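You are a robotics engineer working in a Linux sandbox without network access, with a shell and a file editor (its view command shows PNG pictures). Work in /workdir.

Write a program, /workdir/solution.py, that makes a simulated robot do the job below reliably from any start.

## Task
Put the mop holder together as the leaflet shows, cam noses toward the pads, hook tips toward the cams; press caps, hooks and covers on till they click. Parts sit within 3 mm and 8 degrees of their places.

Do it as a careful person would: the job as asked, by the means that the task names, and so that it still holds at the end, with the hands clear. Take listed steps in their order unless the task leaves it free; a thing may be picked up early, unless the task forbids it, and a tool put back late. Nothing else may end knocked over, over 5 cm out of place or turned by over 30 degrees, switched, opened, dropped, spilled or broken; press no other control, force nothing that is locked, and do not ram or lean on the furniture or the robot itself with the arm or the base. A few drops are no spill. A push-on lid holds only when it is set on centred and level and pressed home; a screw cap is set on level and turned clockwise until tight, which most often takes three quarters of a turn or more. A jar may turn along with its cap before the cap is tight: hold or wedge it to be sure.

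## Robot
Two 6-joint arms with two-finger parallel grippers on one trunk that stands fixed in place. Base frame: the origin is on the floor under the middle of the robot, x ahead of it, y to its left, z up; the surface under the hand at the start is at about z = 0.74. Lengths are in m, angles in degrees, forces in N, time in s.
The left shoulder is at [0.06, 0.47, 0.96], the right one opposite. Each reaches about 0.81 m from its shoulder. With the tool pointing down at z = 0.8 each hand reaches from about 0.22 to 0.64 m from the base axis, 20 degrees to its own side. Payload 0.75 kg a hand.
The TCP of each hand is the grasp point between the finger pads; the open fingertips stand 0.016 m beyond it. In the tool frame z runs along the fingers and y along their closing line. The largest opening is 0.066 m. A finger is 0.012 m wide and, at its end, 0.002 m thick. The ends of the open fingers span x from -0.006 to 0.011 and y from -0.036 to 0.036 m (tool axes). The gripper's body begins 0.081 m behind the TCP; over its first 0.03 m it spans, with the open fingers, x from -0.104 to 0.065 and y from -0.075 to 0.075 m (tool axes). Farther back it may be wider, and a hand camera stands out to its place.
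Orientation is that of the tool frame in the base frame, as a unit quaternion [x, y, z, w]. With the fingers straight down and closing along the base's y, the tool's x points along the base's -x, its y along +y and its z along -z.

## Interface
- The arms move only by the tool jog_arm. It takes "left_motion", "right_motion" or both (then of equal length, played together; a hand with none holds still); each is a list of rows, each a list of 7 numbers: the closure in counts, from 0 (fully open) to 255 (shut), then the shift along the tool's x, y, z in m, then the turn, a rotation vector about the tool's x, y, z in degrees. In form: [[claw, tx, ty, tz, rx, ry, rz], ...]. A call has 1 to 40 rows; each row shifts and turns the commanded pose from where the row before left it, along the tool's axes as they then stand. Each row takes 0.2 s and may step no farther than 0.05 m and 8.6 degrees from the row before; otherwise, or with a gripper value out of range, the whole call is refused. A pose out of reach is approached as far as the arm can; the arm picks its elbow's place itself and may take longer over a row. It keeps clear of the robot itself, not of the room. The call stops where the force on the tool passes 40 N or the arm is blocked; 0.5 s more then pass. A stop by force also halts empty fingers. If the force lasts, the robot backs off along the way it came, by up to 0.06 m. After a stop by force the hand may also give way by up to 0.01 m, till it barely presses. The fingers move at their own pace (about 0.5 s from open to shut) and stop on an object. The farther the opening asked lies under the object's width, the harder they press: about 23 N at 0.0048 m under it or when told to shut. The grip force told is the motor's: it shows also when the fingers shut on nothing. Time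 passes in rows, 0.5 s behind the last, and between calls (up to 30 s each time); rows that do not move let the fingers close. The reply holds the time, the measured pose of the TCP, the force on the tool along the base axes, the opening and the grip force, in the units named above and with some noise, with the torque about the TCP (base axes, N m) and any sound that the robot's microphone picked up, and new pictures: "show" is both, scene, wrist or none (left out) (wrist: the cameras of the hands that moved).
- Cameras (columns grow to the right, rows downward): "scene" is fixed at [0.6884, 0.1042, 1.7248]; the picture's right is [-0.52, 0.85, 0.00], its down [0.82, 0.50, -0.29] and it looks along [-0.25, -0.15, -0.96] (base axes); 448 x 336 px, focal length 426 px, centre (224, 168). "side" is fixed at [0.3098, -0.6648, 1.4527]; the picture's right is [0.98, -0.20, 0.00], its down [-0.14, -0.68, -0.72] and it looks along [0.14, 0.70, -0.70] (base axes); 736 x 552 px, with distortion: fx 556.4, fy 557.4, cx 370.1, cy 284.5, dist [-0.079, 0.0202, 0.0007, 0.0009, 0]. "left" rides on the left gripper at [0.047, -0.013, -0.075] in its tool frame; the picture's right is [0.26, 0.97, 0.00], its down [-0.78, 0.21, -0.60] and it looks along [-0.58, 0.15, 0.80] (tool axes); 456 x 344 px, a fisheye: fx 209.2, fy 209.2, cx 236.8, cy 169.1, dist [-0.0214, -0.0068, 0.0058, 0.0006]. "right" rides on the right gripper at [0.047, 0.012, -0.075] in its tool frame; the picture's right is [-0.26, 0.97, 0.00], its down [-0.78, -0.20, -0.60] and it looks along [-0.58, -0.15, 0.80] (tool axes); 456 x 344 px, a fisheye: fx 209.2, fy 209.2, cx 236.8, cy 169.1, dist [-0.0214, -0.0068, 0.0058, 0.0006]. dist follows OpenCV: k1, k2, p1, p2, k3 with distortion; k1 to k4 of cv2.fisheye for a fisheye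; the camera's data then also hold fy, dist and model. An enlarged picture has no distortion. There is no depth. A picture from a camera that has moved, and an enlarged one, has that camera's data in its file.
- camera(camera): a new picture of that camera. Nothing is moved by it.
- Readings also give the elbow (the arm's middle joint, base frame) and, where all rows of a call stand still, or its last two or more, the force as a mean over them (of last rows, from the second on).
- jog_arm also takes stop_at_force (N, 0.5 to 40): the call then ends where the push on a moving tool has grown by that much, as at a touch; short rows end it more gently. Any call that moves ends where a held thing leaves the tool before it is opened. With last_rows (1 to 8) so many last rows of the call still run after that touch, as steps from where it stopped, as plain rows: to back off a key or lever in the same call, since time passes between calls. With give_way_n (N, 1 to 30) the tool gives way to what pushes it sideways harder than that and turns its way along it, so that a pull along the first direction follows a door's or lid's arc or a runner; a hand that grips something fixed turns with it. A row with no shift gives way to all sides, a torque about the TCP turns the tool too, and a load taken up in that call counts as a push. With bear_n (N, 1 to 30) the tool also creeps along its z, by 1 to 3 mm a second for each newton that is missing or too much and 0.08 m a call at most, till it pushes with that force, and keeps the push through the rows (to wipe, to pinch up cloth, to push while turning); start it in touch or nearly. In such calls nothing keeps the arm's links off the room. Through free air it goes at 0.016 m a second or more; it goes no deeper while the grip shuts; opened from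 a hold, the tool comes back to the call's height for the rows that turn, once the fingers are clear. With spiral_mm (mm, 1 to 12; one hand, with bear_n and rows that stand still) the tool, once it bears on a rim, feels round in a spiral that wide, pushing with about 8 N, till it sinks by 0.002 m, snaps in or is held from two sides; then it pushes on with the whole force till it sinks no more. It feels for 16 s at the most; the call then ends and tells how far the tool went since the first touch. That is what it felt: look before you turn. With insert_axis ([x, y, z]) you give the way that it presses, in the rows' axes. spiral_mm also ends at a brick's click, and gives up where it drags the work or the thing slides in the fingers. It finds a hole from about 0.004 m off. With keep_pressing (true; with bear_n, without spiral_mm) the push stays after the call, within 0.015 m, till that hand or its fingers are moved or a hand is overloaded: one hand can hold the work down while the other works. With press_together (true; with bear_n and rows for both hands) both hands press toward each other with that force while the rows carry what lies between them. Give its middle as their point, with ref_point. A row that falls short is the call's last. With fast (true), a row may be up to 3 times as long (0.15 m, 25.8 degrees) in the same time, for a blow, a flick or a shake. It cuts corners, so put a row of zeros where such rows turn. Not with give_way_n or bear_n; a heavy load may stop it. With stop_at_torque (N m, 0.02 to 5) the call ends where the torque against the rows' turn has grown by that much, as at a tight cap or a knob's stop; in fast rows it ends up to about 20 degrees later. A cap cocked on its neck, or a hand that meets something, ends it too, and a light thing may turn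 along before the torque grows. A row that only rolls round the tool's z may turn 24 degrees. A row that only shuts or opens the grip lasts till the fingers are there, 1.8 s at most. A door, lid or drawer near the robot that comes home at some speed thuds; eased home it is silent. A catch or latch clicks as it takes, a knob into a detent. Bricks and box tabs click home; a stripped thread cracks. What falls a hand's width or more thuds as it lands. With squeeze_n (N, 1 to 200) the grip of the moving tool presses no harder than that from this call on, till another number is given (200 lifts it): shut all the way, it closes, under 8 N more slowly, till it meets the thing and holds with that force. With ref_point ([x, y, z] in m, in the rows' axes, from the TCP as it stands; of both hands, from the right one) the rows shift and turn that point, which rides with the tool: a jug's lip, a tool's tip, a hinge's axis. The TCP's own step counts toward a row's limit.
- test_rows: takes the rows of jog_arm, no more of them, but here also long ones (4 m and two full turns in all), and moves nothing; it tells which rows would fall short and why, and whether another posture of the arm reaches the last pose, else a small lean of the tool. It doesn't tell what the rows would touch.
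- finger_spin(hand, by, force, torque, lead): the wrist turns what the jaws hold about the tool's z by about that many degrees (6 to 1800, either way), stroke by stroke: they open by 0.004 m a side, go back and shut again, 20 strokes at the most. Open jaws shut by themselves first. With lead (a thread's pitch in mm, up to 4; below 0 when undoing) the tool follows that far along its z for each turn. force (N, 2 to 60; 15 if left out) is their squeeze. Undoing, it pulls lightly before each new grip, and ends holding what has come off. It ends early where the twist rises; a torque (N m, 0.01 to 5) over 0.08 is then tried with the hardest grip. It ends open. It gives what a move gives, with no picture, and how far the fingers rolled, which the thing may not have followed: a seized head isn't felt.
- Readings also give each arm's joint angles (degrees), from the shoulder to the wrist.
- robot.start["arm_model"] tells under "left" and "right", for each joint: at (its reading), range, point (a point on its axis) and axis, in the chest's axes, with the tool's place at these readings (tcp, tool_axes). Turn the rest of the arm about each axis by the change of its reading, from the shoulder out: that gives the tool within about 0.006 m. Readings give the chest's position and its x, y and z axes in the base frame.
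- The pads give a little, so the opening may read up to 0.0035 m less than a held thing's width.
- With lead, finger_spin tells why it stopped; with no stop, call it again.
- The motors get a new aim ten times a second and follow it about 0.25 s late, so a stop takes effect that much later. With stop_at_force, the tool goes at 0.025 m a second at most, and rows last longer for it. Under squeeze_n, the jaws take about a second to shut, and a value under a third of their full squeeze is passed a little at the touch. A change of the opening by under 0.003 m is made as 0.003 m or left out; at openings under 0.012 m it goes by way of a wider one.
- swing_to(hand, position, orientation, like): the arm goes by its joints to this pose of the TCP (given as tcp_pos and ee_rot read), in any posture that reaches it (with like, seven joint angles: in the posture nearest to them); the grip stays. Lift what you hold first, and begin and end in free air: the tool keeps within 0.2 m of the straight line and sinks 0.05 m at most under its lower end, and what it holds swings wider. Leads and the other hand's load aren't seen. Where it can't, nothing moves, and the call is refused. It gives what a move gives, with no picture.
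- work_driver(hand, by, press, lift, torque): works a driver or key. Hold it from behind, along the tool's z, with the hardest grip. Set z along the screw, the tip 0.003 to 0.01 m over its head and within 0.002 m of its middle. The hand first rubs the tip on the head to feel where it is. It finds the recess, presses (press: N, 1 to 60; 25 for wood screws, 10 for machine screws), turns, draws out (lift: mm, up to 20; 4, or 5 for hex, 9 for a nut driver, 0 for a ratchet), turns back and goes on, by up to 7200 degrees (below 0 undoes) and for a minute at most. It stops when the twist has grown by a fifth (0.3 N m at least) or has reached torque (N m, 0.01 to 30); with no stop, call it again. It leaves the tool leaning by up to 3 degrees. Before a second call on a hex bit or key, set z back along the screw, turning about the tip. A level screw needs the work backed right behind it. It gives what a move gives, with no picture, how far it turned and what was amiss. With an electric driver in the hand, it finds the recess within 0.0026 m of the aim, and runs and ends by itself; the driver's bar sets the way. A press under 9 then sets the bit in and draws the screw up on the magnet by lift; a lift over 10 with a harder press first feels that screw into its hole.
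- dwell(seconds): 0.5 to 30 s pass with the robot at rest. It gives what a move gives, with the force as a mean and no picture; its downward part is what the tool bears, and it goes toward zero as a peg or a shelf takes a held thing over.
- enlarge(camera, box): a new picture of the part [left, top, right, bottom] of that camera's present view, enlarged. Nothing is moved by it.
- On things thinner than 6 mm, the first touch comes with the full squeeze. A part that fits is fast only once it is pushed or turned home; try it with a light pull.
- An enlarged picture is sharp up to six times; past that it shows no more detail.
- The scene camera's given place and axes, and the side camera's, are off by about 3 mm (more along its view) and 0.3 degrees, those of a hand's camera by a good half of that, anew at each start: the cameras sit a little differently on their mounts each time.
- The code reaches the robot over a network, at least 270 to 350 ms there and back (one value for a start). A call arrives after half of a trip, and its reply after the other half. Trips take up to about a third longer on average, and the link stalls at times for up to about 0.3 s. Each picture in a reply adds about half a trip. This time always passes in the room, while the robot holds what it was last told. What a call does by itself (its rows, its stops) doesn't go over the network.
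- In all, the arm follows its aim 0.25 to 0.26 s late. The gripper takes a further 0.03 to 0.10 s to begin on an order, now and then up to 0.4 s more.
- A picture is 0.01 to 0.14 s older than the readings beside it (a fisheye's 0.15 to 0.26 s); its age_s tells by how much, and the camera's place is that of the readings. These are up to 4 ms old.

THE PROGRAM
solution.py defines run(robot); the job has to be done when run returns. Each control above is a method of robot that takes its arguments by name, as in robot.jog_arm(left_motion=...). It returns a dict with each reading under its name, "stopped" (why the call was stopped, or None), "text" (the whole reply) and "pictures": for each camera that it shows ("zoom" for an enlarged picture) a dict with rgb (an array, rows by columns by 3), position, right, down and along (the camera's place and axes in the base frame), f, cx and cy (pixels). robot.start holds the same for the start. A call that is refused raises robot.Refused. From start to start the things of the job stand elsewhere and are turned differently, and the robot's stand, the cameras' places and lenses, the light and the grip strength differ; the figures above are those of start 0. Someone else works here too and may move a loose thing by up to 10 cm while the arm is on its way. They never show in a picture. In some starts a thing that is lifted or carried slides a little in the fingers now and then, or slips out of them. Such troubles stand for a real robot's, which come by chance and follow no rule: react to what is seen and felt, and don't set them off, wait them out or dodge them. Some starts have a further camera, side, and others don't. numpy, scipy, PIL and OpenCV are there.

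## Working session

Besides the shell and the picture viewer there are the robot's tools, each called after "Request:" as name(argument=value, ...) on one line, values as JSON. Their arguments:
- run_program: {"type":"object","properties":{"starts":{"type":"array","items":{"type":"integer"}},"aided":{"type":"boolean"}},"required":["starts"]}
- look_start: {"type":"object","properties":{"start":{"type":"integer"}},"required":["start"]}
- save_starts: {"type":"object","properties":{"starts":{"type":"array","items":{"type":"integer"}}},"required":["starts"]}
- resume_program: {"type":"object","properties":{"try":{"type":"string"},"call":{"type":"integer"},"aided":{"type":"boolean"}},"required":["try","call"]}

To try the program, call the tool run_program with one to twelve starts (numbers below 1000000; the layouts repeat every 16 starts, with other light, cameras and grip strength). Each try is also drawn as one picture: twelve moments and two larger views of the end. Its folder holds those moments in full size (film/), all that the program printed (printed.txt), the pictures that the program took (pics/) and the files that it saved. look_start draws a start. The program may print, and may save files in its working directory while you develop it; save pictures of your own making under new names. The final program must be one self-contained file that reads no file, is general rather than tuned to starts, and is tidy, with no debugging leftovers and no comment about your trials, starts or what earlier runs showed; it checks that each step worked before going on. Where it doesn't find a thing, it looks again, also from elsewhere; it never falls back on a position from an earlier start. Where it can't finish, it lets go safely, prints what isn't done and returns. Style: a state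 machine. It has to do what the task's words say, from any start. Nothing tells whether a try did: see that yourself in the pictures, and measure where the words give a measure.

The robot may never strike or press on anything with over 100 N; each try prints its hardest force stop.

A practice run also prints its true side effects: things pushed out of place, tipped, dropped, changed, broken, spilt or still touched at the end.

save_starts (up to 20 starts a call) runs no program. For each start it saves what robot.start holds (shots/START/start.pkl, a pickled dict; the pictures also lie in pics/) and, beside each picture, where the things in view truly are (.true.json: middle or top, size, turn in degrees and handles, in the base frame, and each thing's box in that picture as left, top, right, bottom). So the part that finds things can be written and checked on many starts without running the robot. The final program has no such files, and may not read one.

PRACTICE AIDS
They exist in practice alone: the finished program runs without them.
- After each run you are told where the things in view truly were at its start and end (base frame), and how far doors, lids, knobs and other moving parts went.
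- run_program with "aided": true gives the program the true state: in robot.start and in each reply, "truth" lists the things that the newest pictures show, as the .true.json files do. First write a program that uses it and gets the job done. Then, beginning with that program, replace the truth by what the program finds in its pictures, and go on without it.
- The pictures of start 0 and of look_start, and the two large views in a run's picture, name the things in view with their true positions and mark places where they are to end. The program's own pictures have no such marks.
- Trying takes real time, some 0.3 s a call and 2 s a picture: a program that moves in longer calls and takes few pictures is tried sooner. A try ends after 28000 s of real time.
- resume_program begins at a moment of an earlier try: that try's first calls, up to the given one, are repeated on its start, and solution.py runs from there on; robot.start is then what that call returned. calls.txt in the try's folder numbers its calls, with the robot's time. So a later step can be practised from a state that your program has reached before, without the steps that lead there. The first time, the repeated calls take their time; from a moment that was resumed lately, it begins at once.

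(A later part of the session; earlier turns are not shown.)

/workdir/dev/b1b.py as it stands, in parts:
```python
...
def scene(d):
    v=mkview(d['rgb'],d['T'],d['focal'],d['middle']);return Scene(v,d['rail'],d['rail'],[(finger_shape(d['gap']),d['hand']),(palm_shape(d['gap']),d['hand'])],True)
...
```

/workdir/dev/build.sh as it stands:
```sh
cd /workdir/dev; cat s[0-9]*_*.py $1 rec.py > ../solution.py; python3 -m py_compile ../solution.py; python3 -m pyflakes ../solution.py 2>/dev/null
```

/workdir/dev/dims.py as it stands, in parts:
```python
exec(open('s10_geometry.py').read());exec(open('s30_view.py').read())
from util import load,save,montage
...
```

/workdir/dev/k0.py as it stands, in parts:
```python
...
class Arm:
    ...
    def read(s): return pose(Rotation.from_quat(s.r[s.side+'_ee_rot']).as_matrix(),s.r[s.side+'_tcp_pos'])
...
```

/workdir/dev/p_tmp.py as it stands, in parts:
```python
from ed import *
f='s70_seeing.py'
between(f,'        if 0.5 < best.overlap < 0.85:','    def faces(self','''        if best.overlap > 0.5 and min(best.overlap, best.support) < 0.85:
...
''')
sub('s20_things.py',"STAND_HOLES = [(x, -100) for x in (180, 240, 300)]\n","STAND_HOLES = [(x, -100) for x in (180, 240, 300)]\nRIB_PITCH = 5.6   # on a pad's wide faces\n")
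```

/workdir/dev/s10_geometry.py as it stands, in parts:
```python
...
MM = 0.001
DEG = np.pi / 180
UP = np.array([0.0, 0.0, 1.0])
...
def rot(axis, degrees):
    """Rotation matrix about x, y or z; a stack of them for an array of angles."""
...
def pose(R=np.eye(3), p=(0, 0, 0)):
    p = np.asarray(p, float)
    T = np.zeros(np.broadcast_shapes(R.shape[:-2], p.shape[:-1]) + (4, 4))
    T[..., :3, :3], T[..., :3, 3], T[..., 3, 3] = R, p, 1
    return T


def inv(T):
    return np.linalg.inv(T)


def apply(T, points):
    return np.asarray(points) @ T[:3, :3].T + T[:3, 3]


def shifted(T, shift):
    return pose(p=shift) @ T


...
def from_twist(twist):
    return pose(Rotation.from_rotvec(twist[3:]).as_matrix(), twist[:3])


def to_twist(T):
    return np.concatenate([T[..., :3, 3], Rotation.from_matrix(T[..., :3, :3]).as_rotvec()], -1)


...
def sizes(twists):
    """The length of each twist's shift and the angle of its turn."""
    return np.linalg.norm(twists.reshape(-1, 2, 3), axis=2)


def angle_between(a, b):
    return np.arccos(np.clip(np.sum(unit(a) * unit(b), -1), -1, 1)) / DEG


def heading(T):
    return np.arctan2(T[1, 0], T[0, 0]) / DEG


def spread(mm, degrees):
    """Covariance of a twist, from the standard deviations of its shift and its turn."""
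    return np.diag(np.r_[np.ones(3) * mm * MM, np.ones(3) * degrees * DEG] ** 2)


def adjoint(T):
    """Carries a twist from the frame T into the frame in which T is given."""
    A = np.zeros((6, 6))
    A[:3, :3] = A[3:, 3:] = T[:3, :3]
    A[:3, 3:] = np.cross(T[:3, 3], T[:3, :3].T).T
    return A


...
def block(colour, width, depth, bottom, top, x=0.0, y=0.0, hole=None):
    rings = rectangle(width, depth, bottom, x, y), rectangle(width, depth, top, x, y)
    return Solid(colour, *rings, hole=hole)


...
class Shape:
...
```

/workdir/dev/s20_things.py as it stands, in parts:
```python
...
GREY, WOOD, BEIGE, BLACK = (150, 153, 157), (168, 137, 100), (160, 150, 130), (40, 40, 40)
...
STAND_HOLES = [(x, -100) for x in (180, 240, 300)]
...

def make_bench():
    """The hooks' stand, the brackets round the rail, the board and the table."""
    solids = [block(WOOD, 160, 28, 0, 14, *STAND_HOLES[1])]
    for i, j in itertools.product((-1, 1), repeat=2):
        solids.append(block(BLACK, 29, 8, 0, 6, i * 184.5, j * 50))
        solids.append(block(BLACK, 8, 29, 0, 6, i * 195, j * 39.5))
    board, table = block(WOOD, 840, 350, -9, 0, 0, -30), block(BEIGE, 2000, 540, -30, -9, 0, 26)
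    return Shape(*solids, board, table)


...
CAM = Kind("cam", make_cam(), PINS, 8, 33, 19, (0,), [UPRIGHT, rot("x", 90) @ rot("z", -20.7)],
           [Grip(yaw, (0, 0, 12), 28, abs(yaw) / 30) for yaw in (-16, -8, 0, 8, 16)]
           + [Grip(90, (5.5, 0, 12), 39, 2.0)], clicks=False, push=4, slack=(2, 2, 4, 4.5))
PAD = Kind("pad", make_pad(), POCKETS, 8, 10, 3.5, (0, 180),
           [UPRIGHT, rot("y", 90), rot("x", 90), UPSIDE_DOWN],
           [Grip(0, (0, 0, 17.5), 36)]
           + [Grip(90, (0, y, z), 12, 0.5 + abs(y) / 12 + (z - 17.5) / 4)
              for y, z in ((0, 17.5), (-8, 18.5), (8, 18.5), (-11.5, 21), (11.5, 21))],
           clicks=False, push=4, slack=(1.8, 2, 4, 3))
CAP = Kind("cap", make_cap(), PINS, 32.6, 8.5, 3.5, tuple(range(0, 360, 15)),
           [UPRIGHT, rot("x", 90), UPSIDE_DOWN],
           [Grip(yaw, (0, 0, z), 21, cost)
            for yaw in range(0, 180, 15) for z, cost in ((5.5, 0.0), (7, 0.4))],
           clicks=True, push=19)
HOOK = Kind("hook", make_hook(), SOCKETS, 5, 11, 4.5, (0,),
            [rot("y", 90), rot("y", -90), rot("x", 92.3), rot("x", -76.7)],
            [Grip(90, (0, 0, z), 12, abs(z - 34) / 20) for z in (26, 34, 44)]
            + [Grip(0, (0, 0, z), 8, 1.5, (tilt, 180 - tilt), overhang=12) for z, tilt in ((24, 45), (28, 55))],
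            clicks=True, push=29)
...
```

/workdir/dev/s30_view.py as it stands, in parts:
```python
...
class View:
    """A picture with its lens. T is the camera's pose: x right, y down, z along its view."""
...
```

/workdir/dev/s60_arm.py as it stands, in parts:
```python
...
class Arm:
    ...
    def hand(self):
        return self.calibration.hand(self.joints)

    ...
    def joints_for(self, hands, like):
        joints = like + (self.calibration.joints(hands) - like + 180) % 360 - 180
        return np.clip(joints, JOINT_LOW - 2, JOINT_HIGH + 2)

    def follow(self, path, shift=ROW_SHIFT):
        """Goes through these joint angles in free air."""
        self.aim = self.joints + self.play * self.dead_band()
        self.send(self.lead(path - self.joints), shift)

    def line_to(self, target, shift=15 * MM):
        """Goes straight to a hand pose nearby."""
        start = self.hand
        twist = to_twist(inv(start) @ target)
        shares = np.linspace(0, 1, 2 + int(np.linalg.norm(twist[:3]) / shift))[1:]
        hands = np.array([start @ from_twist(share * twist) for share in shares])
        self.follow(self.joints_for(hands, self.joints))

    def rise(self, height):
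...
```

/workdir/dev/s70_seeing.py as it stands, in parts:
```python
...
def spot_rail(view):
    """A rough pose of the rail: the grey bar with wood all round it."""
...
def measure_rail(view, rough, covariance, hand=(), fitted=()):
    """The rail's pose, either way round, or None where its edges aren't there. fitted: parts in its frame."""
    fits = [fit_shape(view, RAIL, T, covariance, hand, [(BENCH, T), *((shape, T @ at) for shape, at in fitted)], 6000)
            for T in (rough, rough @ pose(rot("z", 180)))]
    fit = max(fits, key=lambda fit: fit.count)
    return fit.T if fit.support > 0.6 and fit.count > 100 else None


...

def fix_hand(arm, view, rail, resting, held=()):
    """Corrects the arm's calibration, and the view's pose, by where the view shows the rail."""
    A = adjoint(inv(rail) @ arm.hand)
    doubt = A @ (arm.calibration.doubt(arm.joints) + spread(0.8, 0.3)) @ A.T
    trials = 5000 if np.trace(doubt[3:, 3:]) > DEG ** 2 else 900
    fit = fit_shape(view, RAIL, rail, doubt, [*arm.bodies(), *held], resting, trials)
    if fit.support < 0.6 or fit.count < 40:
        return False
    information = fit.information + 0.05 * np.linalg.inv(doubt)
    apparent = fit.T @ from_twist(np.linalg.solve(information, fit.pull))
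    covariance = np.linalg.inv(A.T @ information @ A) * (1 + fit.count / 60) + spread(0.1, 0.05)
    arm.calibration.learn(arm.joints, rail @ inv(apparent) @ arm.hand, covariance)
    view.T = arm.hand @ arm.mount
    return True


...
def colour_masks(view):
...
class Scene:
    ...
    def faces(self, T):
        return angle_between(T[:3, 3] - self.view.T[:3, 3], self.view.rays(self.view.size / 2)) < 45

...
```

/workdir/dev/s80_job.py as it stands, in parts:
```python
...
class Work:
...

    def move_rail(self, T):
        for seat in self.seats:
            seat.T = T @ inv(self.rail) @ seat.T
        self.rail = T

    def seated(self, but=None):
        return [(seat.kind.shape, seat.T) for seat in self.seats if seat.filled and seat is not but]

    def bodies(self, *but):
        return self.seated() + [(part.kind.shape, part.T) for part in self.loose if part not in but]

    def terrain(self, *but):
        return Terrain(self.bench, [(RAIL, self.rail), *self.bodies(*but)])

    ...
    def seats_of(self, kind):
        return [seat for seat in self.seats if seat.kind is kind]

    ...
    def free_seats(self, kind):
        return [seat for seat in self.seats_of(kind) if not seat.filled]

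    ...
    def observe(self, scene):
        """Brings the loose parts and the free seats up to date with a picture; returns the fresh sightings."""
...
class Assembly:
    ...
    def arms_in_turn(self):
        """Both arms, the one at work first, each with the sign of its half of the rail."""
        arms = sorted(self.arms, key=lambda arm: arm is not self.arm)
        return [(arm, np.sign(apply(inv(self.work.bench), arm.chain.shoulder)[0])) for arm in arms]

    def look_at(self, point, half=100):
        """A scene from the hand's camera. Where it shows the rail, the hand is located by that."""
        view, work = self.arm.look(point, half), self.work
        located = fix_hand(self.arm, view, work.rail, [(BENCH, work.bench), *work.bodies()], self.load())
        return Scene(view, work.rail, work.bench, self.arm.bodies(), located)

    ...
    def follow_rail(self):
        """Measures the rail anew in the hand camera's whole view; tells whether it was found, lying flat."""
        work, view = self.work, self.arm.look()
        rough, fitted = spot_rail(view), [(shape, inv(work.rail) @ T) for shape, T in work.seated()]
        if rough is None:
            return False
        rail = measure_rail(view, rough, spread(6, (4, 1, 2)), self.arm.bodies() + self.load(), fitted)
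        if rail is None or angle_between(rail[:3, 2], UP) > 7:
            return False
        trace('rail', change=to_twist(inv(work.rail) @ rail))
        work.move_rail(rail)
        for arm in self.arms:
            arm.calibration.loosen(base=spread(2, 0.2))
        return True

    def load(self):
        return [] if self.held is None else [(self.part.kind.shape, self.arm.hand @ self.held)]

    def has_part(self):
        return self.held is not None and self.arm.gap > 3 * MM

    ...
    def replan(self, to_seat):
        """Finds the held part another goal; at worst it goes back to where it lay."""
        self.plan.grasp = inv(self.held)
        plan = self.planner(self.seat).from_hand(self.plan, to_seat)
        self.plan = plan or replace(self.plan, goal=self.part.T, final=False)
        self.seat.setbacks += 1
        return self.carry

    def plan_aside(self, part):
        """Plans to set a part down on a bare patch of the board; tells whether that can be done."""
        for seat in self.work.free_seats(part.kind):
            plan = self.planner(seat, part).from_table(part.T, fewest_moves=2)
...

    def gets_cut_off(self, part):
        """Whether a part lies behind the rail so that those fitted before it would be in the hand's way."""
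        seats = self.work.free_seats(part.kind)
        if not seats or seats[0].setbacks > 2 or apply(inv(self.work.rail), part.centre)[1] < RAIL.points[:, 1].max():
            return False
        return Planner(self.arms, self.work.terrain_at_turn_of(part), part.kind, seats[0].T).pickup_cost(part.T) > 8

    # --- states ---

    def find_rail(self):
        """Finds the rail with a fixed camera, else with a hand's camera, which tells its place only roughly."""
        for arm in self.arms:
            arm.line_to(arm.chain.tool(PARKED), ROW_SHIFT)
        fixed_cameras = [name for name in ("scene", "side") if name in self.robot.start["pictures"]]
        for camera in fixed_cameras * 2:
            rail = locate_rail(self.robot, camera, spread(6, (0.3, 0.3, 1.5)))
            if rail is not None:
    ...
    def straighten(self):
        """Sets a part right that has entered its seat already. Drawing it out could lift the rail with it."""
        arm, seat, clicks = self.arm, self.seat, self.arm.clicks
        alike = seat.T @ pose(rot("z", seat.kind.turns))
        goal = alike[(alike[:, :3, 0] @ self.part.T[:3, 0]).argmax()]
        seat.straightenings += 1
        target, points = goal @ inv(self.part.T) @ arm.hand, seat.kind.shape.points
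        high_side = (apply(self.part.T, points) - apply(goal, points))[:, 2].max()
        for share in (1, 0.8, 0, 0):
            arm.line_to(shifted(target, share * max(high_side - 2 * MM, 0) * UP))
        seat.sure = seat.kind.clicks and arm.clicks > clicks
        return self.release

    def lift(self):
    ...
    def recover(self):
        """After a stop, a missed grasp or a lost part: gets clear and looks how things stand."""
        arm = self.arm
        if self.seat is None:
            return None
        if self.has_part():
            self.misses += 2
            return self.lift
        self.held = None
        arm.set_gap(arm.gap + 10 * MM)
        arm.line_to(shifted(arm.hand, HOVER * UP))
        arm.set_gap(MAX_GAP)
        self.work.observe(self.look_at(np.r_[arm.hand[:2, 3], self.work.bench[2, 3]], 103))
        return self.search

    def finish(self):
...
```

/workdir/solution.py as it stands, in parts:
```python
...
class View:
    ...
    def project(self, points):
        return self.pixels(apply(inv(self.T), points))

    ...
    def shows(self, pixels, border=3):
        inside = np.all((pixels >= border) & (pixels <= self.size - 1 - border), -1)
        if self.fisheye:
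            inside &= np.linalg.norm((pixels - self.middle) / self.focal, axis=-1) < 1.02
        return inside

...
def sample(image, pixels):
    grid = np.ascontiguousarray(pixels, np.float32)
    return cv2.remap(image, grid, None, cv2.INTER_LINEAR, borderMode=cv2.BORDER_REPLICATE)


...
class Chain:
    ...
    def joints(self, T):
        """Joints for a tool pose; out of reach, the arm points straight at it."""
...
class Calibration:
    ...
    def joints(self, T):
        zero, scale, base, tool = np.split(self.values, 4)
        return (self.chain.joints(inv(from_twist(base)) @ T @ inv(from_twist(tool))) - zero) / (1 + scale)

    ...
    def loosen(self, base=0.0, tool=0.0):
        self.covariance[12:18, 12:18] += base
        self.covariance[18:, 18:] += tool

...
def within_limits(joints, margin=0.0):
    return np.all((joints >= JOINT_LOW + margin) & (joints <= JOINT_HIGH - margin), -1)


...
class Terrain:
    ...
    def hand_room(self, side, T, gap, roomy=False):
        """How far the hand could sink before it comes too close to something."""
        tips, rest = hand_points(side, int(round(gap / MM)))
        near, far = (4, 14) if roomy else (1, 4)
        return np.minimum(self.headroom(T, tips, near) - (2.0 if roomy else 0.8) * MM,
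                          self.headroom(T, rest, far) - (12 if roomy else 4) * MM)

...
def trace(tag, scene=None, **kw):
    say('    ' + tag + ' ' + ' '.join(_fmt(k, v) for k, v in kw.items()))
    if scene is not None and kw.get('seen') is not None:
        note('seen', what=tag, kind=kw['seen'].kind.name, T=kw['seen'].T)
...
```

```bash
cd /workdir/dev; mkdir -p bak28; cp s[0-9]*_*.py bak28/; grep -c REFIND ../runs/02[348]_*/trace.txt | grep -v ":0"; python3 - <<'E'
def sub(f,a,b):
    s=open(f).read(); assert s.count(a)==1,(f,a,s.count(a)); open(f,'w').write(s.replace(a,b))
sub('s10_geometry.py','''def angle_between(a, b):''','''def poses_between(start, end, shift=15 * MM):
    """Poses that lead from start to end in even steps of at most this shift and 5 degrees."""
    twist = to_twist(inv(start) @ end)
    shares = np.linspace(0, 1, 2 + int(np.max(sizes(twist) / (shift, 5 * DEG))))[1:]
    return np.array([start @ from_twist(share * twist) for share in shares])


def angle_between(a, b):''')
sub('s60_arm.py','''    def line_to(self, target, shift=15 * MM):
        """Goes straight to a hand pose nearby."""
        start = self.hand
        twist = to_twist(inv(start) @ target)
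        shares = np.linspace(0, 1, 2 + int(np.linalg.norm(twist[:3]) / shift))[1:]
        hands = np.array([start @ from_twist(share * twist) for share in shares])
        self.follow(self.joints_for(hands, self.joints))
''','''    def line_to(self, target, shift=15 * MM, pivot=(0, 0, 0)):
        """Goes straight to a hand pose nearby, turning about a point of the hand."""
        offset = pose(p=pivot)
        hands = poses_between(self.hand @ offset, target @ offset, shift) @ inv(offset)
        self.follow(self.joints_for(hands, self.joints))
''')
sub('s20_things.py','''def make_bench():
    """The hooks' stand, the brackets round the rail, the board and the table."""
    solids = [block(WOOD, 160, 28, 0, 14, *STAND_HOLES[1])]
    for i, j in itertools.product((-1, 1), repeat=2):
        solids.append(block(BLACK, 29, 8, 0, 6, i * 184.5, j * 50))
        solids.append(block(BLACK, 8, 29, 0, 6, i * 195, j * 39.5))
    board, table = block(WOOD, 840, 350, -9, 0, 0, -30), block(BEIGE, 2000, 540, -30, -9, 0, 26)
    return Shape(*solids, board, table)
''','''def make_brackets():
    return [block(BLACK, length, width, 0, 6, i * x, j * y) for i, j in itertools.product((-1, 1), repeat=2)
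            for length, width, x, y in ((29, 8, 184.5, 50), (8, 29, 195, 39.5))]


def make_bench():
    """The hooks' stand, the brackets round the rail, the board and the table."""
    stand = block(WOOD, 160, 28, 0, 14, *STAND_HOLES[1])
    board, table = block(WOOD, 840, 350, -9, 0, 0, -30), block(BEIGE, 2000, 540, -30, -9, 0, 26)
    return Shape(stand, *make_brackets(), board, table)
''')
sub('s70_seeing.py','''def fix_hand(arm, view, rail, resting, held=()):
    """Corrects the arm's calibration, and the view's pose, by where the view shows the rail."""
''','''def within_brackets(view, rail):
    """Whether the view shows the board's black brackets at the corners of a rail that has this pose."""
    pixels = view.project(apply(rail, np.array([[bracket.centre for bracket in make_brackets()]])))
    dark = sample(colour_masks(view)[PAD].astype(np.float32), pixels)[view.shows(pixels)]
    return len(dark) >= 4 and dark.mean() > 0.7


def fix_hand(arm, view, rail, resting, held=()):
    """Corrects the arm's calibration, and the view's pose, if the view shows the rail about where it should."""
''')
sub('s70_seeing.py','''    if fit.support < 0.6 or fit.count < 40:
        return False
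''','''    offset = to_twist(inv(rail) @ fit.T)
    if fit.support < 0.6 or fit.count < 40 or offset @ np.linalg.solve(doubt, offset) > 28:
        return False
''')
sub('s80_job.py','''    def move_rail(self, T):
        for seat in self.seats:
            seat.T = T @ inv(self.rail) @ seat.T
        self.rail = T
''','''    def move_rail(self, T):
        for seat in self.seats:
            seat.T = T @ inv(self.rail) @ seat.T
        self.rail = T

    def move_board(self, T):
        for part in self.loose:
            part.T = T @ inv(self.bench) @ part.T
        self.bench = T
''')
sub('s80_job.py','''        trace('rail', change=to_twist(inv(work.rail) @ rail))
        work.move_rail(rail)
''','''        if within_brackets(view, rail):
            rail = pose(rot("z", heading(rail)), [*rail[:2, 3], work.bench[2, 3]])
            work.move_board(rail)
        trace('rail', change=to_twist(inv(work.rail) @ rail), board=work.bench is rail)
        work.move_rail(rail)
''')
sub('s80_job.py','''        self.seat.setbacks += 1
        arms = self.arms_in_turn()[:1 if self.has_part() else 2]
''','''        self.seat.setbacks += 1
        A = adjoint(self.work.bench)
        for arm in self.arms:   # a small shift of the board comes to the same as one of the arms' bases
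            arm.calibration.loosen(base=A @ spread((5, 5, 0), (0, 0, 0.8)) @ A.T)
        arms = self.arms_in_turn()[:1 if self.has_part() else 2]
''')
sub('s80_job.py','''        arm, seat, clicks = self.arm, self.seat, self.arm.clicks
        alike = seat.T @ pose(rot("z", seat.kind.turns))
        goal = alike[(alike[:, :3, 0] @ self.part.T[:3, 0]).argmax()]
        seat.straightenings += 1
        target, points = goal @ inv(self.part.T) @ arm.hand, seat.kind.shape.points
        high_side = (apply(self.part.T, points) - apply(goal, points))[:, 2].max()
        for share in (1, 0.8, 0, 0):
            arm.line_to(shifted(target, share * max(high_side - 2 * MM, 0) * UP))
        seat.sure = seat.kind.clicks and arm.clicks > clicks
        return self.release
''','''        arm, seat, start = self.arm, self.seat, self.part.T
        clicks, gap, held, points = arm.clicks, arm.gap, inv(arm.hand) @ start, seat.kind.shape.points
        seat.straightenings += 1
        goal = self.turn_within_reach()
        high_side = (apply(start, points) - apply(goal, points))[:, 2].max()
        for share in (1, 0.8, 0, 0):
            wanted = shifted(goal, share * max(high_side - 2 * MM, 0) * UP)
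            arm.line_to(wanted @ inv(held), pivot=held[:3, 3])
            if arm.gap < gap - 3 * MM or np.linalg.norm((arm.hand @ held - wanted)[:2, 3]) > 7 * MM:
                arm.failures.append(start @ self.plan.grasp)
                break
        seat.sure = seat.kind.clicks and arm.clicks > clicks
        return self.release
''')
sub('s80_job.py','''    # --- states ---
''','''    def turn_within_reach(self):
        """The pose nearest to the right one that the hand can give its part without taking it off the seat."""
        arm, alike = self.arm, self.seat.T @ pose(rot("z", self.seat.kind.turns))
        way = poses_between(self.part.T, alike[(alike[:, :3, 0] @ self.part.T[:3, 0]).argmax()])[:20]
        hands = way @ self.plan.grasp
        free = within_limits(arm.calibration.joints(hands), -2)
        free &= self.work.terrain().hand_room(arm.side, hands, arm.gap) > -2 * MM
        if not free.all():
            arm.failures.append(self.part.T @ self.plan.grasp)
        return way[max(np.cumprod(free).sum() - 1, 0)]

    # --- states ---
''')
sub('s80_job.py','''        self.work.observe(self.look_at(np.r_[arm.hand[:2, 3], self.work.bench[2, 3]], 103))
        return self.search
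''','''        scene = self.look_at(np.r_[arm.hand[:2, 3], self.work.bench[2, 3]], 103)
        if scene.faces(self.seat.T) and not scene.located:
            return self.refind_rail
        self.work.observe(scene)
        return self.search
''')
E
sed -n '/^def pose/,/^def inv/p' s10_geometry.py
cat > faults3.py <<'E'


# ---- development only: cams that are found turned, and a board that is found shifted ----
_FAULT = dict(rng=np.random.default_rng(), turned={}, shifts=0, n=0)
_choose = Assembly.choose
def choose(self):
    rng, work, F = _FAULT['rng'], self.work, _FAULT
    if F['n'] == 0:
        for seat, when in zip(work.seats_of(CAM), rng.permutation([PAD, CAP, HOOK])):
            angle = rng.choice([-1, 1]) * rng.uniform(25, 150 if when is PAD else 110)
            seat.T = seat.T @ pose(rot('z', angle)); F['turned'][seat] = (when, angle)
        F['at'] = [int(rng.integers(4, 12)), int(rng.integers(16, 30))]; F['sizes'] = list(rng.permutation([14, 45]))
    F['n'] += 1
    for seat, (when, angle) in list(F['turned'].items()):
        if not work.free_seats(when):
            seat.T = seat.T @ pose(rot('z', -angle)); del F['turned'][seat]
            trace('DROP turned', angle=float(angle), x=float(apply(inv(work.rail), seat.T[:3, 3])[0] * 1000))
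    if F['n'] in F['at']:
        size = F['sizes'].pop()
        T = work.bench @ pose(rot('z', rng.normal() * size / 14), rot('z', rng.uniform(0, 360))[:, 0] * size * MM * (1, 0.6, 1))
        trace('DROP shifted', change=to_twist(inv(work.bench) @ T))
        work.move_board(T); work.move_rail(T); self.rail_checked = False
    return _choose(self)
Assembly.choose = choose
E
sh build.sh faults3.py; grep -c _FAULT ../solution.py
```

```text
../runs/024_start130/trace.txt:1
../runs/024_start139/trace.txt:1
../runs/028_start208/trace.txt:1
../runs/028_start215/trace.txt:5
def pose(R=np.eye(3), p=(0, 0, 0)):
    p = np.asarray(p, float)
    T = np.zeros(np.broadcast_shapes(R.shape[:-2], p.shape[:-1]) + (4, 4))
    T[..., :3, :3], T[..., :3, 3], T[..., 3, 3] = R, p, 1
    return T


def inv(T):
def poses_between(start, end, shift=15 * MM):
    """Poses that lead from start to end in even steps of at most this shift and 5 degrees."""
    twist = to_twist(inv(start) @ end)
    shares = np.linspace(0, 1, 2 + int(np.max(sizes(twist) / (shift, 5 * DEG))))[1:]
    return np.array([start @ from_twist(share * twist) for share in shares])


def angle_between(a, b):
    return np.arccos(np.clip(np.sum(unit(a) * unit(b), -1), -1, 1)) / DEG


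def heading(T):
    return np.arctan2(T[1, 0], T[0, 0]) / DEG


def spread(mm, degrees):
    """Covariance of a twist, from the standard deviations of its shift and its turn."""
    return np.diag(np.r_[np.ones(3) * mm * MM, np.ones(3) * degrees * DEG] ** 2)


def adjoint(T):
    """Carries a twist from the frame T into the frame in which T is given."""
    A = np.zeros((6, 6))
    A[:3, :3] = A[3:, 3:] = T[:3, :3]
    A[:3, 3:] = np.cross(T[:3, 3], T[:3, :3].T).T
    return A


# ---------------------------------------------------------------------------
# Shapes: unions of convex solids, for ray casting, edge fitting and clearances
# ---------------------------------------------------------------------------

def rectangle(width, depth, z, x=0.0, y=0.0):
    corners = ((1, 1), (-1, 1), (-1, -1), (1, -1))
    return np.array([(x + i * width / 2, y + j * depth / 2, z) for i, j in corners]) * MM


def circle(diameter, z, x=0.0, y=0.0, angles=np.arange(0, 360, 15)):
    r = diameter / 2
    return np.array([(x + r * np.cos(a), y + r * np.sin(a), z) for a in angles * DEG]) * MM


class Solid:
    """A convex solid lofted through rising rings of points, less an optional convex hole."""

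    def __init__(self, colour, *rings, hole=None):
        self.colour, self.hole = np.array(colour, float), hole
        low, high = np.array(rings[:-1]), np.array(rings[1:])
        self.rings = rings = np.array(rings)
        self.points = rings.reshape(-1, 3)
        self.centre = self.points.mean(0)
        self.radius = np.linalg.norm(self.points - self.centre, axis=1).max()
        walls = unit(np.cross(np.roll(low, -1, 1) - low, high - low))
        lid = np.tile(UP, (1, rings.shape[1], 1))
        self.normals = np.vstack([walls.reshape(-1, 3), -UP, UP])
        self.offsets = np.r_[np.sum(walls * low, -1).ravel(), -rings[0, 0, 2], rings[-1, 0, 2]]
        around = (rings, np.roll(rings, -1, 1), np.vstack([-lid, walls]), np.vstack([walls, lid]))
        upward = (low, high, np.roll(walls, 1, 1), walls)
        # Each edge: its two ends and the normals of its two faces.
        self.edges = np.vstack([np.stack(e, 2).reshape(-1, 4, 3) for e in (around, upward)])
        if hole:
            self.edges = np.vstack([self.edges, hole.edges])

    def span(self, origin, rays):
        """Where rays enter and leave the solid, and through which faces."""
        slope = rays @ self.normals.T
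        slope[np.abs(slope) < 1e-12] = 1e-12
        reach = (self.offsets - self.normals @ origin) / slope
        enter, leave = np.where(slope < 0, reach, -np.inf), np.where(slope > 0, reach, np.inf)
        return enter.max(1), leave.min(1), enter.argmax(1), leave.argmin(1)

    def hit(self, origin, rays):
        """Distance to the surface along each ray, the normal there, and whether it is in the hole."""
        near, far, face, _ = self.span(origin, rays)
        normal, sunk = self.normals[face], np.zeros(len(rays), bool)
        if self.hole:
            hole_near, hole_far, _, hole_face = self.hole.span(origin, rays)
            sunk = (hole_near < near + 1e-7) & (near < hole_far)
            near = np.where(sunk, hole_far, near)
            normal[sunk] = -self.hole.normals[hole_face[sunk]]
        return np.where((near < far - 1e-7) & (near > 0), near, np.inf), normal, sunk


def block(colour, width, depth, bottom, top, x=0.0, y=0.0, hole=None):
    rings = rectangle(width, depth, bottom, x, y), rectangle(width, depth, top, x, y)
    return Solid(colour, *rings, hole=hole)


def rod(colour, profile, x=0.0, y=0.0):
    return Solid(colour, *[circle(diameter, z, x, y) for diameter, z in profile])


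class Shape:
    def __init__(self, *solids):
        self.solids = solids
        self.points = np.vstack([s.points for s in solids])
        self.edges = np.vstack([s.edges for s in solids])
        self.centre = (self.points.min(0) + self.points.max(0)) / 2
        self.radius = np.linalg.norm(self.points - self.centre, axis=1).max()


def cast(bodies, origin, rays):
    """Casts unit rays at (shape, pose) pairs: distance, shaded colour and number of the body hit."""
    depth = np.full(len(rays), np.inf)
    colour = np.full((len(rays), 3), np.nan)
    owner = np.full(len(rays), -1)
    for number, (shape, T) in enumerate(bodies):
        start, local = apply(inv(T), origin), rays @ T[:3, :3]
        for solid in shape.solids:
            offset = solid.centre - start
            close = np.flatnonzero(offset @ offset - (local @ offset) ** 2 < solid.radius ** 2)
            if not len(close):
                continue
            distance, normal, sunk = solid.hit(start, local[close])
            first = distance < depth[close]
            light = (0.62 + 0.38 * np.clip(normal @ T[2, :3], -0.3, 1)) * np.where(sunk, 0.72, 1)
            hits = close[first]
            depth[hits], owner[hits] = distance[first], number
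            colour[hits] = light[first, None] * solid.colour
    return depth, colour, owner
2
```

```bash
cd /workdir/dev; cat > q10.py <<'E'
from lib import *
def score(view,rail):
    pixels = view.project(apply(rail, np.array([[bracket.centre for bracket in make_brackets()]])))
    dark = sample(colour_masks(view)[PAD].astype(np.float32), pixels)[view.shows(pixels)]
    return '%d:%.2f'%(len(dark),dark.mean())
for s in sorted(os.listdir('/workdir/shots'))[:16]:
    if not os.path.exists(f'/workdir/shots/{s}/start.pkl'): continue
    st=pickle.load(open(f'/workdir/shots/{s}/start.pkl','rb'));t=s
    for c in ('left','right'):
        v=View(st['pictures'][c]);r=spot_rail(v)
        if r is None: t+=' -';continue
        r=measure_rail(v,r,spread((6,6,12),(4,4,2)))
        if r is None: t+=' x';continue
        t+=' | '+score(v,r)+' off '+score(v,r@pose(p=(0,.012,0)))+' '+score(v,r@pose(p=(.03,0,0)))
    print(t)
E
python3 q10.py
```

```text
0 x x
1 | 8:0.00 off 8:0.00 6:0.00 | 8:0.62 off 8:0.50 8:0.50
10 - | 8:0.62 off 8:0.50 8:0.50
11 x x
12 | 8:0.13 off 8:0.00 8:0.00 | 8:0.38 off 8:0.25 8:0.25
13 | 4:0.50 off 4:0.50 4:0.00 x
14 x | 8:0.15 off 8:0.05 8:0.00
15 x x
2 - | 8:0.62 off 8:0.50 8:0.50
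3 x x
4 - x
5 x x
6 | 4:0.40 off 4:0.06 4:0.50 | 8:0.62 off 8:0.62 8:0.50
7 | 8:0.04 off 8:0.00 6:0.00 x
8 | 6:0.61 off 6:0.33 4:0.40 | 8:0.62 off 8:0.50 8:0.75
9 | 8:0.00 off 8:0.00 8:0.00 | 8:0.43 off 8:0.25 8:0.25
```

Request:
run_program(starts=[224,226,227,231,233,236], aided=true)

```text
start 224: the program ran to its end; ended at 574 s after 318 calls; force stops 0; side effects: none; picture: runs/029_start224/film.png
truly, at the start (base frame, m): grip cam middle [0.485, 0.183, 0.761], turned -45.0 degrees; grip pad middle [0.59, -0.184, 0.763], turned -173.0 degrees; grip cam middle [0.401, 0.224, 0.761], turned -130.0 degrees; grip pad middle [0.596, -0.283, 0.763], turned 92.0 degrees; grip cam middle [0.467, 0.245, 0.761], turned 149.0 degrees; grip pad middle [0.407, -0.172, 0.763], turned 36.0 degrees; cam cap middle [0.557, 0.243, 0.756], turned -50.0 degrees; cam cap middle [0.62, 0.232, 0.756], turned -45.0 degrees; cam cap middle [0.587, 0.059, 0.756], turned -146.0 degrees; tool hook middle [0.42, -0.235, 0.782], turned -90.0 degrees; tool hook middle [0.42, -0.295, 0.782], turned -90.0 degrees; tool hook middle [0.42, -0.355, 0.782], turned -90.0 degrees; screw cover middle [0.379, 0.32, 0.756], turned 97.0 degrees; screw cover middle [0.369, -0.245, 0.756], turned 12.0 degrees; mop holder work board middle [0.485, -0.055, 0.751], turned -90.0 degrees; holder rail middle [0.515, -0.055, 0.769], turned -90.0 degrees
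truly, at the end (base frame, m): grip cam middle [0.528, -0.037, 0.769], turned -141.0 degrees; grip pad middle [0.59, -0.184, 0.763], turned -173.0 degrees; grip cam middle [0.476, 0.155, 0.764], turned -151.0 degrees; grip pad middle [0.596, -0.283, 0.763], turned 92.0 degrees; grip cam middle [0.537, -0.134, 0.769], turned -5.0 degrees; grip pad middle [0.407, -0.172, 0.763], turned 36.0 degrees; cam cap middle [0.557, 0.243, 0.756], turned -50.0 degrees; cam cap middle [0.62, 0.232, 0.756], turned -45.0 degrees; cam cap middle [0.387, -0.052, 0.756], turned -164.0 degrees; tool hook middle [0.42, -0.235, 0.782], turned -90.0 degrees; tool hook middle [0.42, -0.295, 0.782], turned -90.0 degrees; tool hook middle [0.42, -0.355, 0.782], turned -90.0 degrees; screw cover middle [0.379, 0.32, 0.756], turned 97.0 degrees; screw cover middle [0.369, -0.245, 0.756], turned 11.0 degrees; glass spray bottle middle [0.336, 0.655, 0.816], turned -78.0 degrees; folded blue t-shirt middle [0.43, -0.61, 0.771], turned -89.0 degrees
Not done: the cam at [0.54, 0.065] isn't in place.
Not done: the pad at [0.539, 0.012] isn't in place.
Not done: the pad at [0.539, -0.088] isn't in place.
Not done: the pad at [0.539, -0.188] isn't in place.
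Not done: the cap at [0.54, 0.065] isn't in place.
Not done: the cap at [0.541, -0.035] isn't in place.
Not done: the cap at [0.541, -0.135] isn't in place.
Not done: the hook at [0.494, 0.065] isn't in place.
Not done: the hook at [0.495, -0.035] isn't in place.
Not done: the hook at [0.495, -0.135] isn't in place.
Not done: the cover at [0.524, 0.112] isn't in place.
Not done: the cover at [0.525, -0.222] isn't in place.

start 226: the program ran to its end; ended at 1072 s after 655 calls; force stops 0; side effects: none; picture: runs/029_start226/film.png
truly, at the start (base frame, m): grip cam middle [0.494, 0.344, 0.761], turned 153.0 degrees; grip pad middle [0.64, -0.01, 0.763], turned 28.0 degrees; grip cam middle [0.506, 0.185, 0.761], turned -55.0 degrees; grip pad middle [0.381, -0.259, 0.763], turned 55.0 degrees; grip cam middle [0.669, 0.243, 0.761], turned 121.0 degrees; grip pad middle [0.551, -0.29, 0.763], turned 95.0 degrees; cam cap middle [0.592, 0.21, 0.756], turned -29.0 degrees; cam cap middle [0.608, 0.357, 0.756], turned 41.0 degrees; cam cap middle [0.441, 0.305, 0.756], turned -122.0 degrees; tool hook middle [0.47, -0.235, 0.782], turned -90.0 degrees; tool hook middle [0.47, -0.295, 0.782], turned -90.0 degrees; tool hook middle [0.47, -0.355, 0.782], turned -90.0 degrees; screw cover middle [0.689, 0.18, 0.756], turned 78.0 degrees; screw cover middle [0.439, -0.126, 0.756], turned 119.0 degrees; mop holder work board middle [0.535, -0.055, 0.751], turned -90.0 degrees; holder rail middle [0.565, -0.055, 0.769], turned -90.0 degrees
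truly, at the end (base frame, m): grip cam middle [0.585, -0.141, 0.769], turned -60.0 degrees; grip pad middle [0.58, 0.011, 0.771], turned 90.0 degrees; grip cam middle [0.588, -0.035, 0.769], turned 4.0 degrees; grip pad middle [0.58, -0.089, 0.771], turned 90.0 degrees; grip cam middle [0.593, 0.055, 0.77], turned -106.0 degrees; grip pad middle [0.58, -0.188, 0.771], turned 90.0 degrees; cam cap middle [0.582, -0.136, 0.789], turned -82.0 degrees; cam cap middle [0.582, 0.064, 0.789], turned -102.0 degrees; cam cap middle [0.582, -0.036, 0.789], turned -159.0 degrees; tool hook middle [0.47, -0.235, 0.782], turned -90.0 degrees; tool hook middle [0.47, -0.295, 0.782], turned -90.0 degrees; tool hook middle [0.47, -0.355, 0.782], turned -90.0 degrees; screw cover middle [0.689, 0.18, 0.756], turned 78.0 degrees; screw cover middle [0.439, -0.126, 0.756], turned 119.0 degrees; glass spray bottle middle [0.386, 0.655, 0.816], turned -78.0 degrees; folded blue t-shirt middle [0.48, -0.609, 0.771], turned -89.0 degrees
Not done: the cam at [0.583, 0.092] isn't in place.
Not done: the cam at [0.579, -0.008] isn't in place.
Not done: the hook at [0.537, 0.093] isn't in place.
Not done: the hook at [0.533, -0.007] isn't in place.
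Not done: the hook at [0.53, -0.107] isn't in place.
Not done: the cover at [0.568, 0.139] isn't in place.
Not done: the cover at [0.557, -0.195] isn't in place.

start 227: the program ran to its end; ended at 1628 s after 1004 calls; force stops 0; side effects: none; picture: runs/029_start227/film.png
truly, at the start (base frame, m): grip cam middle [0.543, 0.337, 0.761], turned 152.0 degrees; grip pad middle [0.595, -0.009, 0.763], turned 72.0 degrees; grip cam middle [0.621, 0.419, 0.761], turned -23.0 degrees; grip pad middle [0.374, -0.041, 0.763], turned -161.0 degrees; grip cam middle [0.629, 0.354, 0.761], turned -140.0 degrees; grip pad middle [0.617, -0.214, 0.763], turned 21.0 degrees; cam cap middle [0.485, 0.432, 0.756], turned 77.0 degrees; cam cap middle [0.48, 0.336, 0.756], turned -85.0 degrees; cam cap middle [0.375, 0.472, 0.756], turned -89.0 degrees; tool hook middle [0.42, -0.085, 0.782], turned -90.0 degrees; tool hook middle [0.42, -0.145, 0.782], turned -90.0 degrees; tool hook middle [0.42, -0.205, 0.782], turned -90.0 degrees; screw cover middle [0.329, 0.185, 0.756], turned 46.0 degrees; screw cover middle [0.319, -0.003, 0.756], turned 15.0 degrees; mop holder work board middle [0.485, 0.095, 0.751], turned -90.0 degrees; holder rail middle [0.515, 0.095, 0.769], turned -90.0 degrees
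truly, at the end (base frame, m): grip cam middle [0.53, 0.211, 0.769], turned -91.0 degrees; grip pad middle [0.528, 0.163, 0.771], turned -90.0 degrees; grip cam middle [0.535, 0.112, 0.769], turned -41.0 degrees; grip pad middle [0.528, -0.037, 0.771], turned -89.0 degrees; grip cam middle [0.53, 0.01, 0.769], turned -93.0 degrees; grip pad middle [0.528, 0.063, 0.771], turned 90.0 degrees; cam cap middle [0.53, 0.116, 0.789], turned 48.0 degrees; cam cap middle [0.53, 0.016, 0.789], turned -69.0 degrees; cam cap middle [0.53, 0.216, 0.789], turned -42.0 degrees; tool hook middle [0.489, 0.216, 0.785], turned -89.0 degrees; tool hook middle [0.489, 0.016, 0.785], turned -90.0 degrees; tool hook middle [0.489, 0.116, 0.785], turned -89.0 degrees; screw cover middle [0.514, 0.263, 0.765], turned 89.0 degrees; screw cover middle [0.514, -0.071, 0.765], turned 89.0 degrees; folded blue t-shirt middle [0.43, -0.46, 0.771], turned -89.0 degrees; security tag middle [0.345, -0.608, 0.751], turned -65.0 degrees
Not done: the cam at [0.533, 0.113] isn't in place.

start 231: the program ran to its end; ended at 800 s after 512 calls; force stops 0; side effects: none; picture: runs/029_start231/film.png
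truly, at the start (base frame, m): grip cam middle [0.414, 0.318, 0.761], turned -76.0 degrees; grip pad middle [0.342, 0.036, 0.763], turned 174.0 degrees; grip cam middle [0.545, 0.28, 0.761], turned 105.0 degrees; grip pad middle [0.378, -0.331, 0.763], turned 94.0 degrees; grip cam middle [0.476, 0.391, 0.761], turned 140.0 degrees; grip pad middle [0.594, -0.284, 0.763], turned 108.0 degrees; cam cap middle [0.597, 0.338, 0.756], turned 24.0 degrees; cam cap middle [0.482, 0.451, 0.756], turned 117.0 degrees; cam cap middle [0.603, 0.15, 0.756], turned -8.0 degrees; tool hook middle [0.42, -0.135, 0.782], turned -90.0 degrees; tool hook middle [0.42, -0.195, 0.782], turned -90.0 degrees; tool hook middle [0.42, -0.255, 0.782], turned -90.0 degrees; screw cover middle [0.634, 0.219, 0.756], turned 138.0 degrees; screw cover middle [0.304, -0.173, 0.755], turned 38.0 degrees; mop holder work board middle [0.485, 0.045, 0.751], turned -90.0 degrees; holder rail middle [0.515, 0.045, 0.769], turned -90.0 degrees
truly, at the end (base frame, m): grip cam middle [0.535, 0.065, 0.769], turned 9.0 degrees; grip pad middle [0.529, 0.011, 0.771], turned 90.0 degrees; grip cam middle [0.531, -0.042, 0.769], turned -89.0 degrees; grip pad middle [0.529, 0.111, 0.771], turned 90.0 degrees; grip cam middle [0.535, 0.163, 0.769], turned -18.0 degrees; grip pad middle [0.528, -0.089, 0.771], turned 90.0 degrees; cam cap middle [0.531, -0.036, 0.789], turned -48.0 degrees; cam cap middle [0.531, 0.164, 0.789], turned 102.0 degrees; cam cap middle [0.531, 0.064, 0.789], turned -37.0 degrees; tool hook middle [0.42, -0.135, 0.782], turned -90.0 degrees; tool hook middle [0.42, -0.195, 0.782], turned -90.0 degrees; tool hook middle [0.42, -0.255, 0.782], turned -90.0 degrees; screw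 cover middle [0.634, 0.219, 0.756], turned 138.0 degrees; screw cover middle [0.303, -0.173, 0.755], turned 38.0 degrees; folded blue t-shirt middle [0.43, -0.51, 0.771], turned -89.0 degrees; folded blue t-shirt middle [0.44, -0.506, 0.75], turned -91.0 degrees
Not done: the cam at [0.536, 0.011] isn't in place.
Not done: the hook at [0.491, 0.111] isn't in place.
Not done: the hook at [0.49, 0.011] isn't in place.
Not done: the hook at [0.489, -0.089] isn't in place.
Not done: the cover at [0.521, 0.158] isn't in place.
Not done: the cover at [0.519, -0.176] isn't in place.

start 233: the program ran to its end; ended at 1353 s after 792 calls; force stops 0; side effects: none; picture: runs/029_start233/film.png
truly, at the start (base frame, m): grip cam middle [0.567, 0.411, 0.761], turned 126.0 degrees; grip pad middle [0.412, -0.362, 0.763], turned 85.0 degrees; grip cam middle [0.5, 0.447, 0.761], turned 177.0 degrees; grip pad middle [0.325, -0.189, 0.763], turned -147.0 degrees; grip cam middle [0.544, 0.352, 0.761], turned 177.0 degrees; grip pad middle [0.324, -0.14, 0.763], turned 68.0 degrees; cam cap middle [0.404, 0.427, 0.756], turned -175.0 degrees; cam cap middle [0.4, 0.285, 0.756], turned -113.0 degrees; cam cap middle [0.29, 0.25, 0.756], turned -141.0 degrees; tool hook middle [0.37, -0.135, 0.782], turned -90.0 degrees; tool hook middle [0.37, -0.195, 0.782], turned -90.0 degrees; tool hook middle [0.37, -0.255, 0.782], turned -90.0 degrees; screw cover middle [0.351, 0.203, 0.756], turned 27.0 degrees; screw cover middle [0.563, -0.164, 0.756], turned -117.0 degrees; mop holder work board middle [0.435, 0.045, 0.751], turned -90.0 degrees; holder rail middle [0.465, 0.045, 0.769], turned -90.0 degrees
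truly, at the end (base frame, m): grip cam middle [0.48, -0.04, 0.769], turned -90.0 degrees; grip pad middle [0.479, 0.113, 0.771], turned 90.0 degrees; grip cam middle [0.486, 0.168, 0.769], turned 15.0 degrees; grip pad middle [0.478, -0.087, 0.771], turned -90.0 degrees; grip cam middle [0.48, 0.061, 0.769], turned -87.0 degrees; grip pad middle [0.478, 0.013, 0.771], turned 91.0 degrees; cam cap middle [0.48, 0.166, 0.789], turned -114.0 degrees; cam cap middle [0.48, -0.034, 0.789], turned 175.0 degrees; cam cap middle [0.48, 0.066, 0.789], turned -90.0 degrees; tool hook middle [0.37, -0.135, 0.782], turned -90.0 degrees; tool hook middle [0.37, -0.195, 0.782], turned -90.0 degrees; tool hook middle [0.37, -0.255, 0.782], turned -90.0 degrees; screw cover middle [0.351, 0.203, 0.756], turned 27.0 degrees; screw cover middle [0.563, -0.164, 0.756], turned -117.0 degrees; folded blue t-shirt middle [0.38, -0.51, 0.771], turned -89.0 degrees; folded blue t-shirt middle [0.39, -0.505, 0.75], turned -91.0 degrees
Not done: the hook at [0.429, 0.167] isn't in place.
Not done: the hook at [0.43, 0.067] isn't in place.
Not done: the hook at [0.43, -0.033] isn't in place.
Not done: the cover at [0.459, 0.214] isn't in place.
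Not done: the cover at [0.46, -0.12] isn't in place.

start 236: the program ran to its end; ended at 1004 s after 552 calls; force stops 0; side effects: none; picture: runs/029_start236/film.png
truly, at the start (base frame, m): grip cam middle [0.563, 0.238, 0.761], turned 75.0 degrees; grip pad middle [0.408, -0.518, 0.763], turned -110.0 degrees; grip cam middle [0.44, 0.22, 0.761], turned 152.0 degrees; grip pad middle [0.546, -0.265, 0.763], turned -23.0 degrees; grip cam middle [0.541, 0.151, 0.761], turned -21.0 degrees; grip pad middle [0.421, -0.394, 0.763], turned 68.0 degrees; cam cap middle [0.35, 0.287, 0.756], turned 144.0 degrees; cam cap middle [0.417, 0.16, 0.756], turned -45.0 degrees; cam cap middle [0.27, 0.092, 0.756], turned 129.0 degrees; tool hook middle [0.37, -0.285, 0.782], turned -90.0 degrees; tool hook middle [0.37, -0.345, 0.782], turned -90.0 degrees; tool hook middle [0.37, -0.405, 0.782], turned -90.0 degrees; screw cover middle [0.314, 0.214, 0.756], turned 58.0 degrees; screw cover middle [0.578, -0.052, 0.756], turned -15.0 degrees; mop holder work board middle [0.435, -0.105, 0.751], turned -90.0 degrees; holder rail middle [0.465, -0.105, 0.769], turned -90.0 degrees
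truly, at the end (base frame, m): grip cam middle [0.349, 0.054, 0.761], turned -2.0 degrees; grip pad middle [0.478, -0.238, 0.771], turned -90.0 degrees; grip cam middle [0.483, -0.09, 0.769], turned -57.0 degrees; grip pad middle [0.478, -0.039, 0.771], turned 90.0 degrees; grip cam middle [0.481, -0.191, 0.769], turned -87.0 degrees; grip pad middle [0.479, -0.138, 0.771], turned -90.0 degrees; cam cap middle [0.35, 0.287, 0.756], turned 144.0 degrees; cam cap middle [0.417, 0.16, 0.756], turned -45.0 degrees; cam cap middle [0.27, 0.092, 0.756], turned 129.0 degrees; tool hook middle [0.37, -0.285, 0.782], turned -90.0 degrees; tool hook middle [0.37, -0.345, 0.782], turned -90.0 degrees; tool hook middle [0.37, -0.406, 0.782], turned -97.0 degrees; screw cover middle [0.314, 0.214, 0.756], turned 58.0 degrees; screw cover middle [0.578, -0.052, 0.756], turned -15.0 degrees; glass spray bottle middle [0.286, 0.605, 0.816], turned -78.0 degrees; folded blue t-shirt middle [0.38, -0.66, 0.771], turned -89.0 degrees
Not done: the cam at [0.48, 0.012] isn't in place.
Not done: the cap at [0.48, 0.012] isn't in place.
Not done: the cap at [0.48, -0.088] isn't in place.
Not done: the cap at [0.48, -0.188] isn't in place.
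Not done: the hook at [0.434, 0.012] isn't in place.
Not done: the hook at [0.434, -0.088] isn't in place.
Not done: the hook at [0.434, -0.188] isn't in place.
Not done: the cover at [0.464, 0.059] isn't in place.
Not done: the cover at [0.464, -0.275] isn't in place.
```

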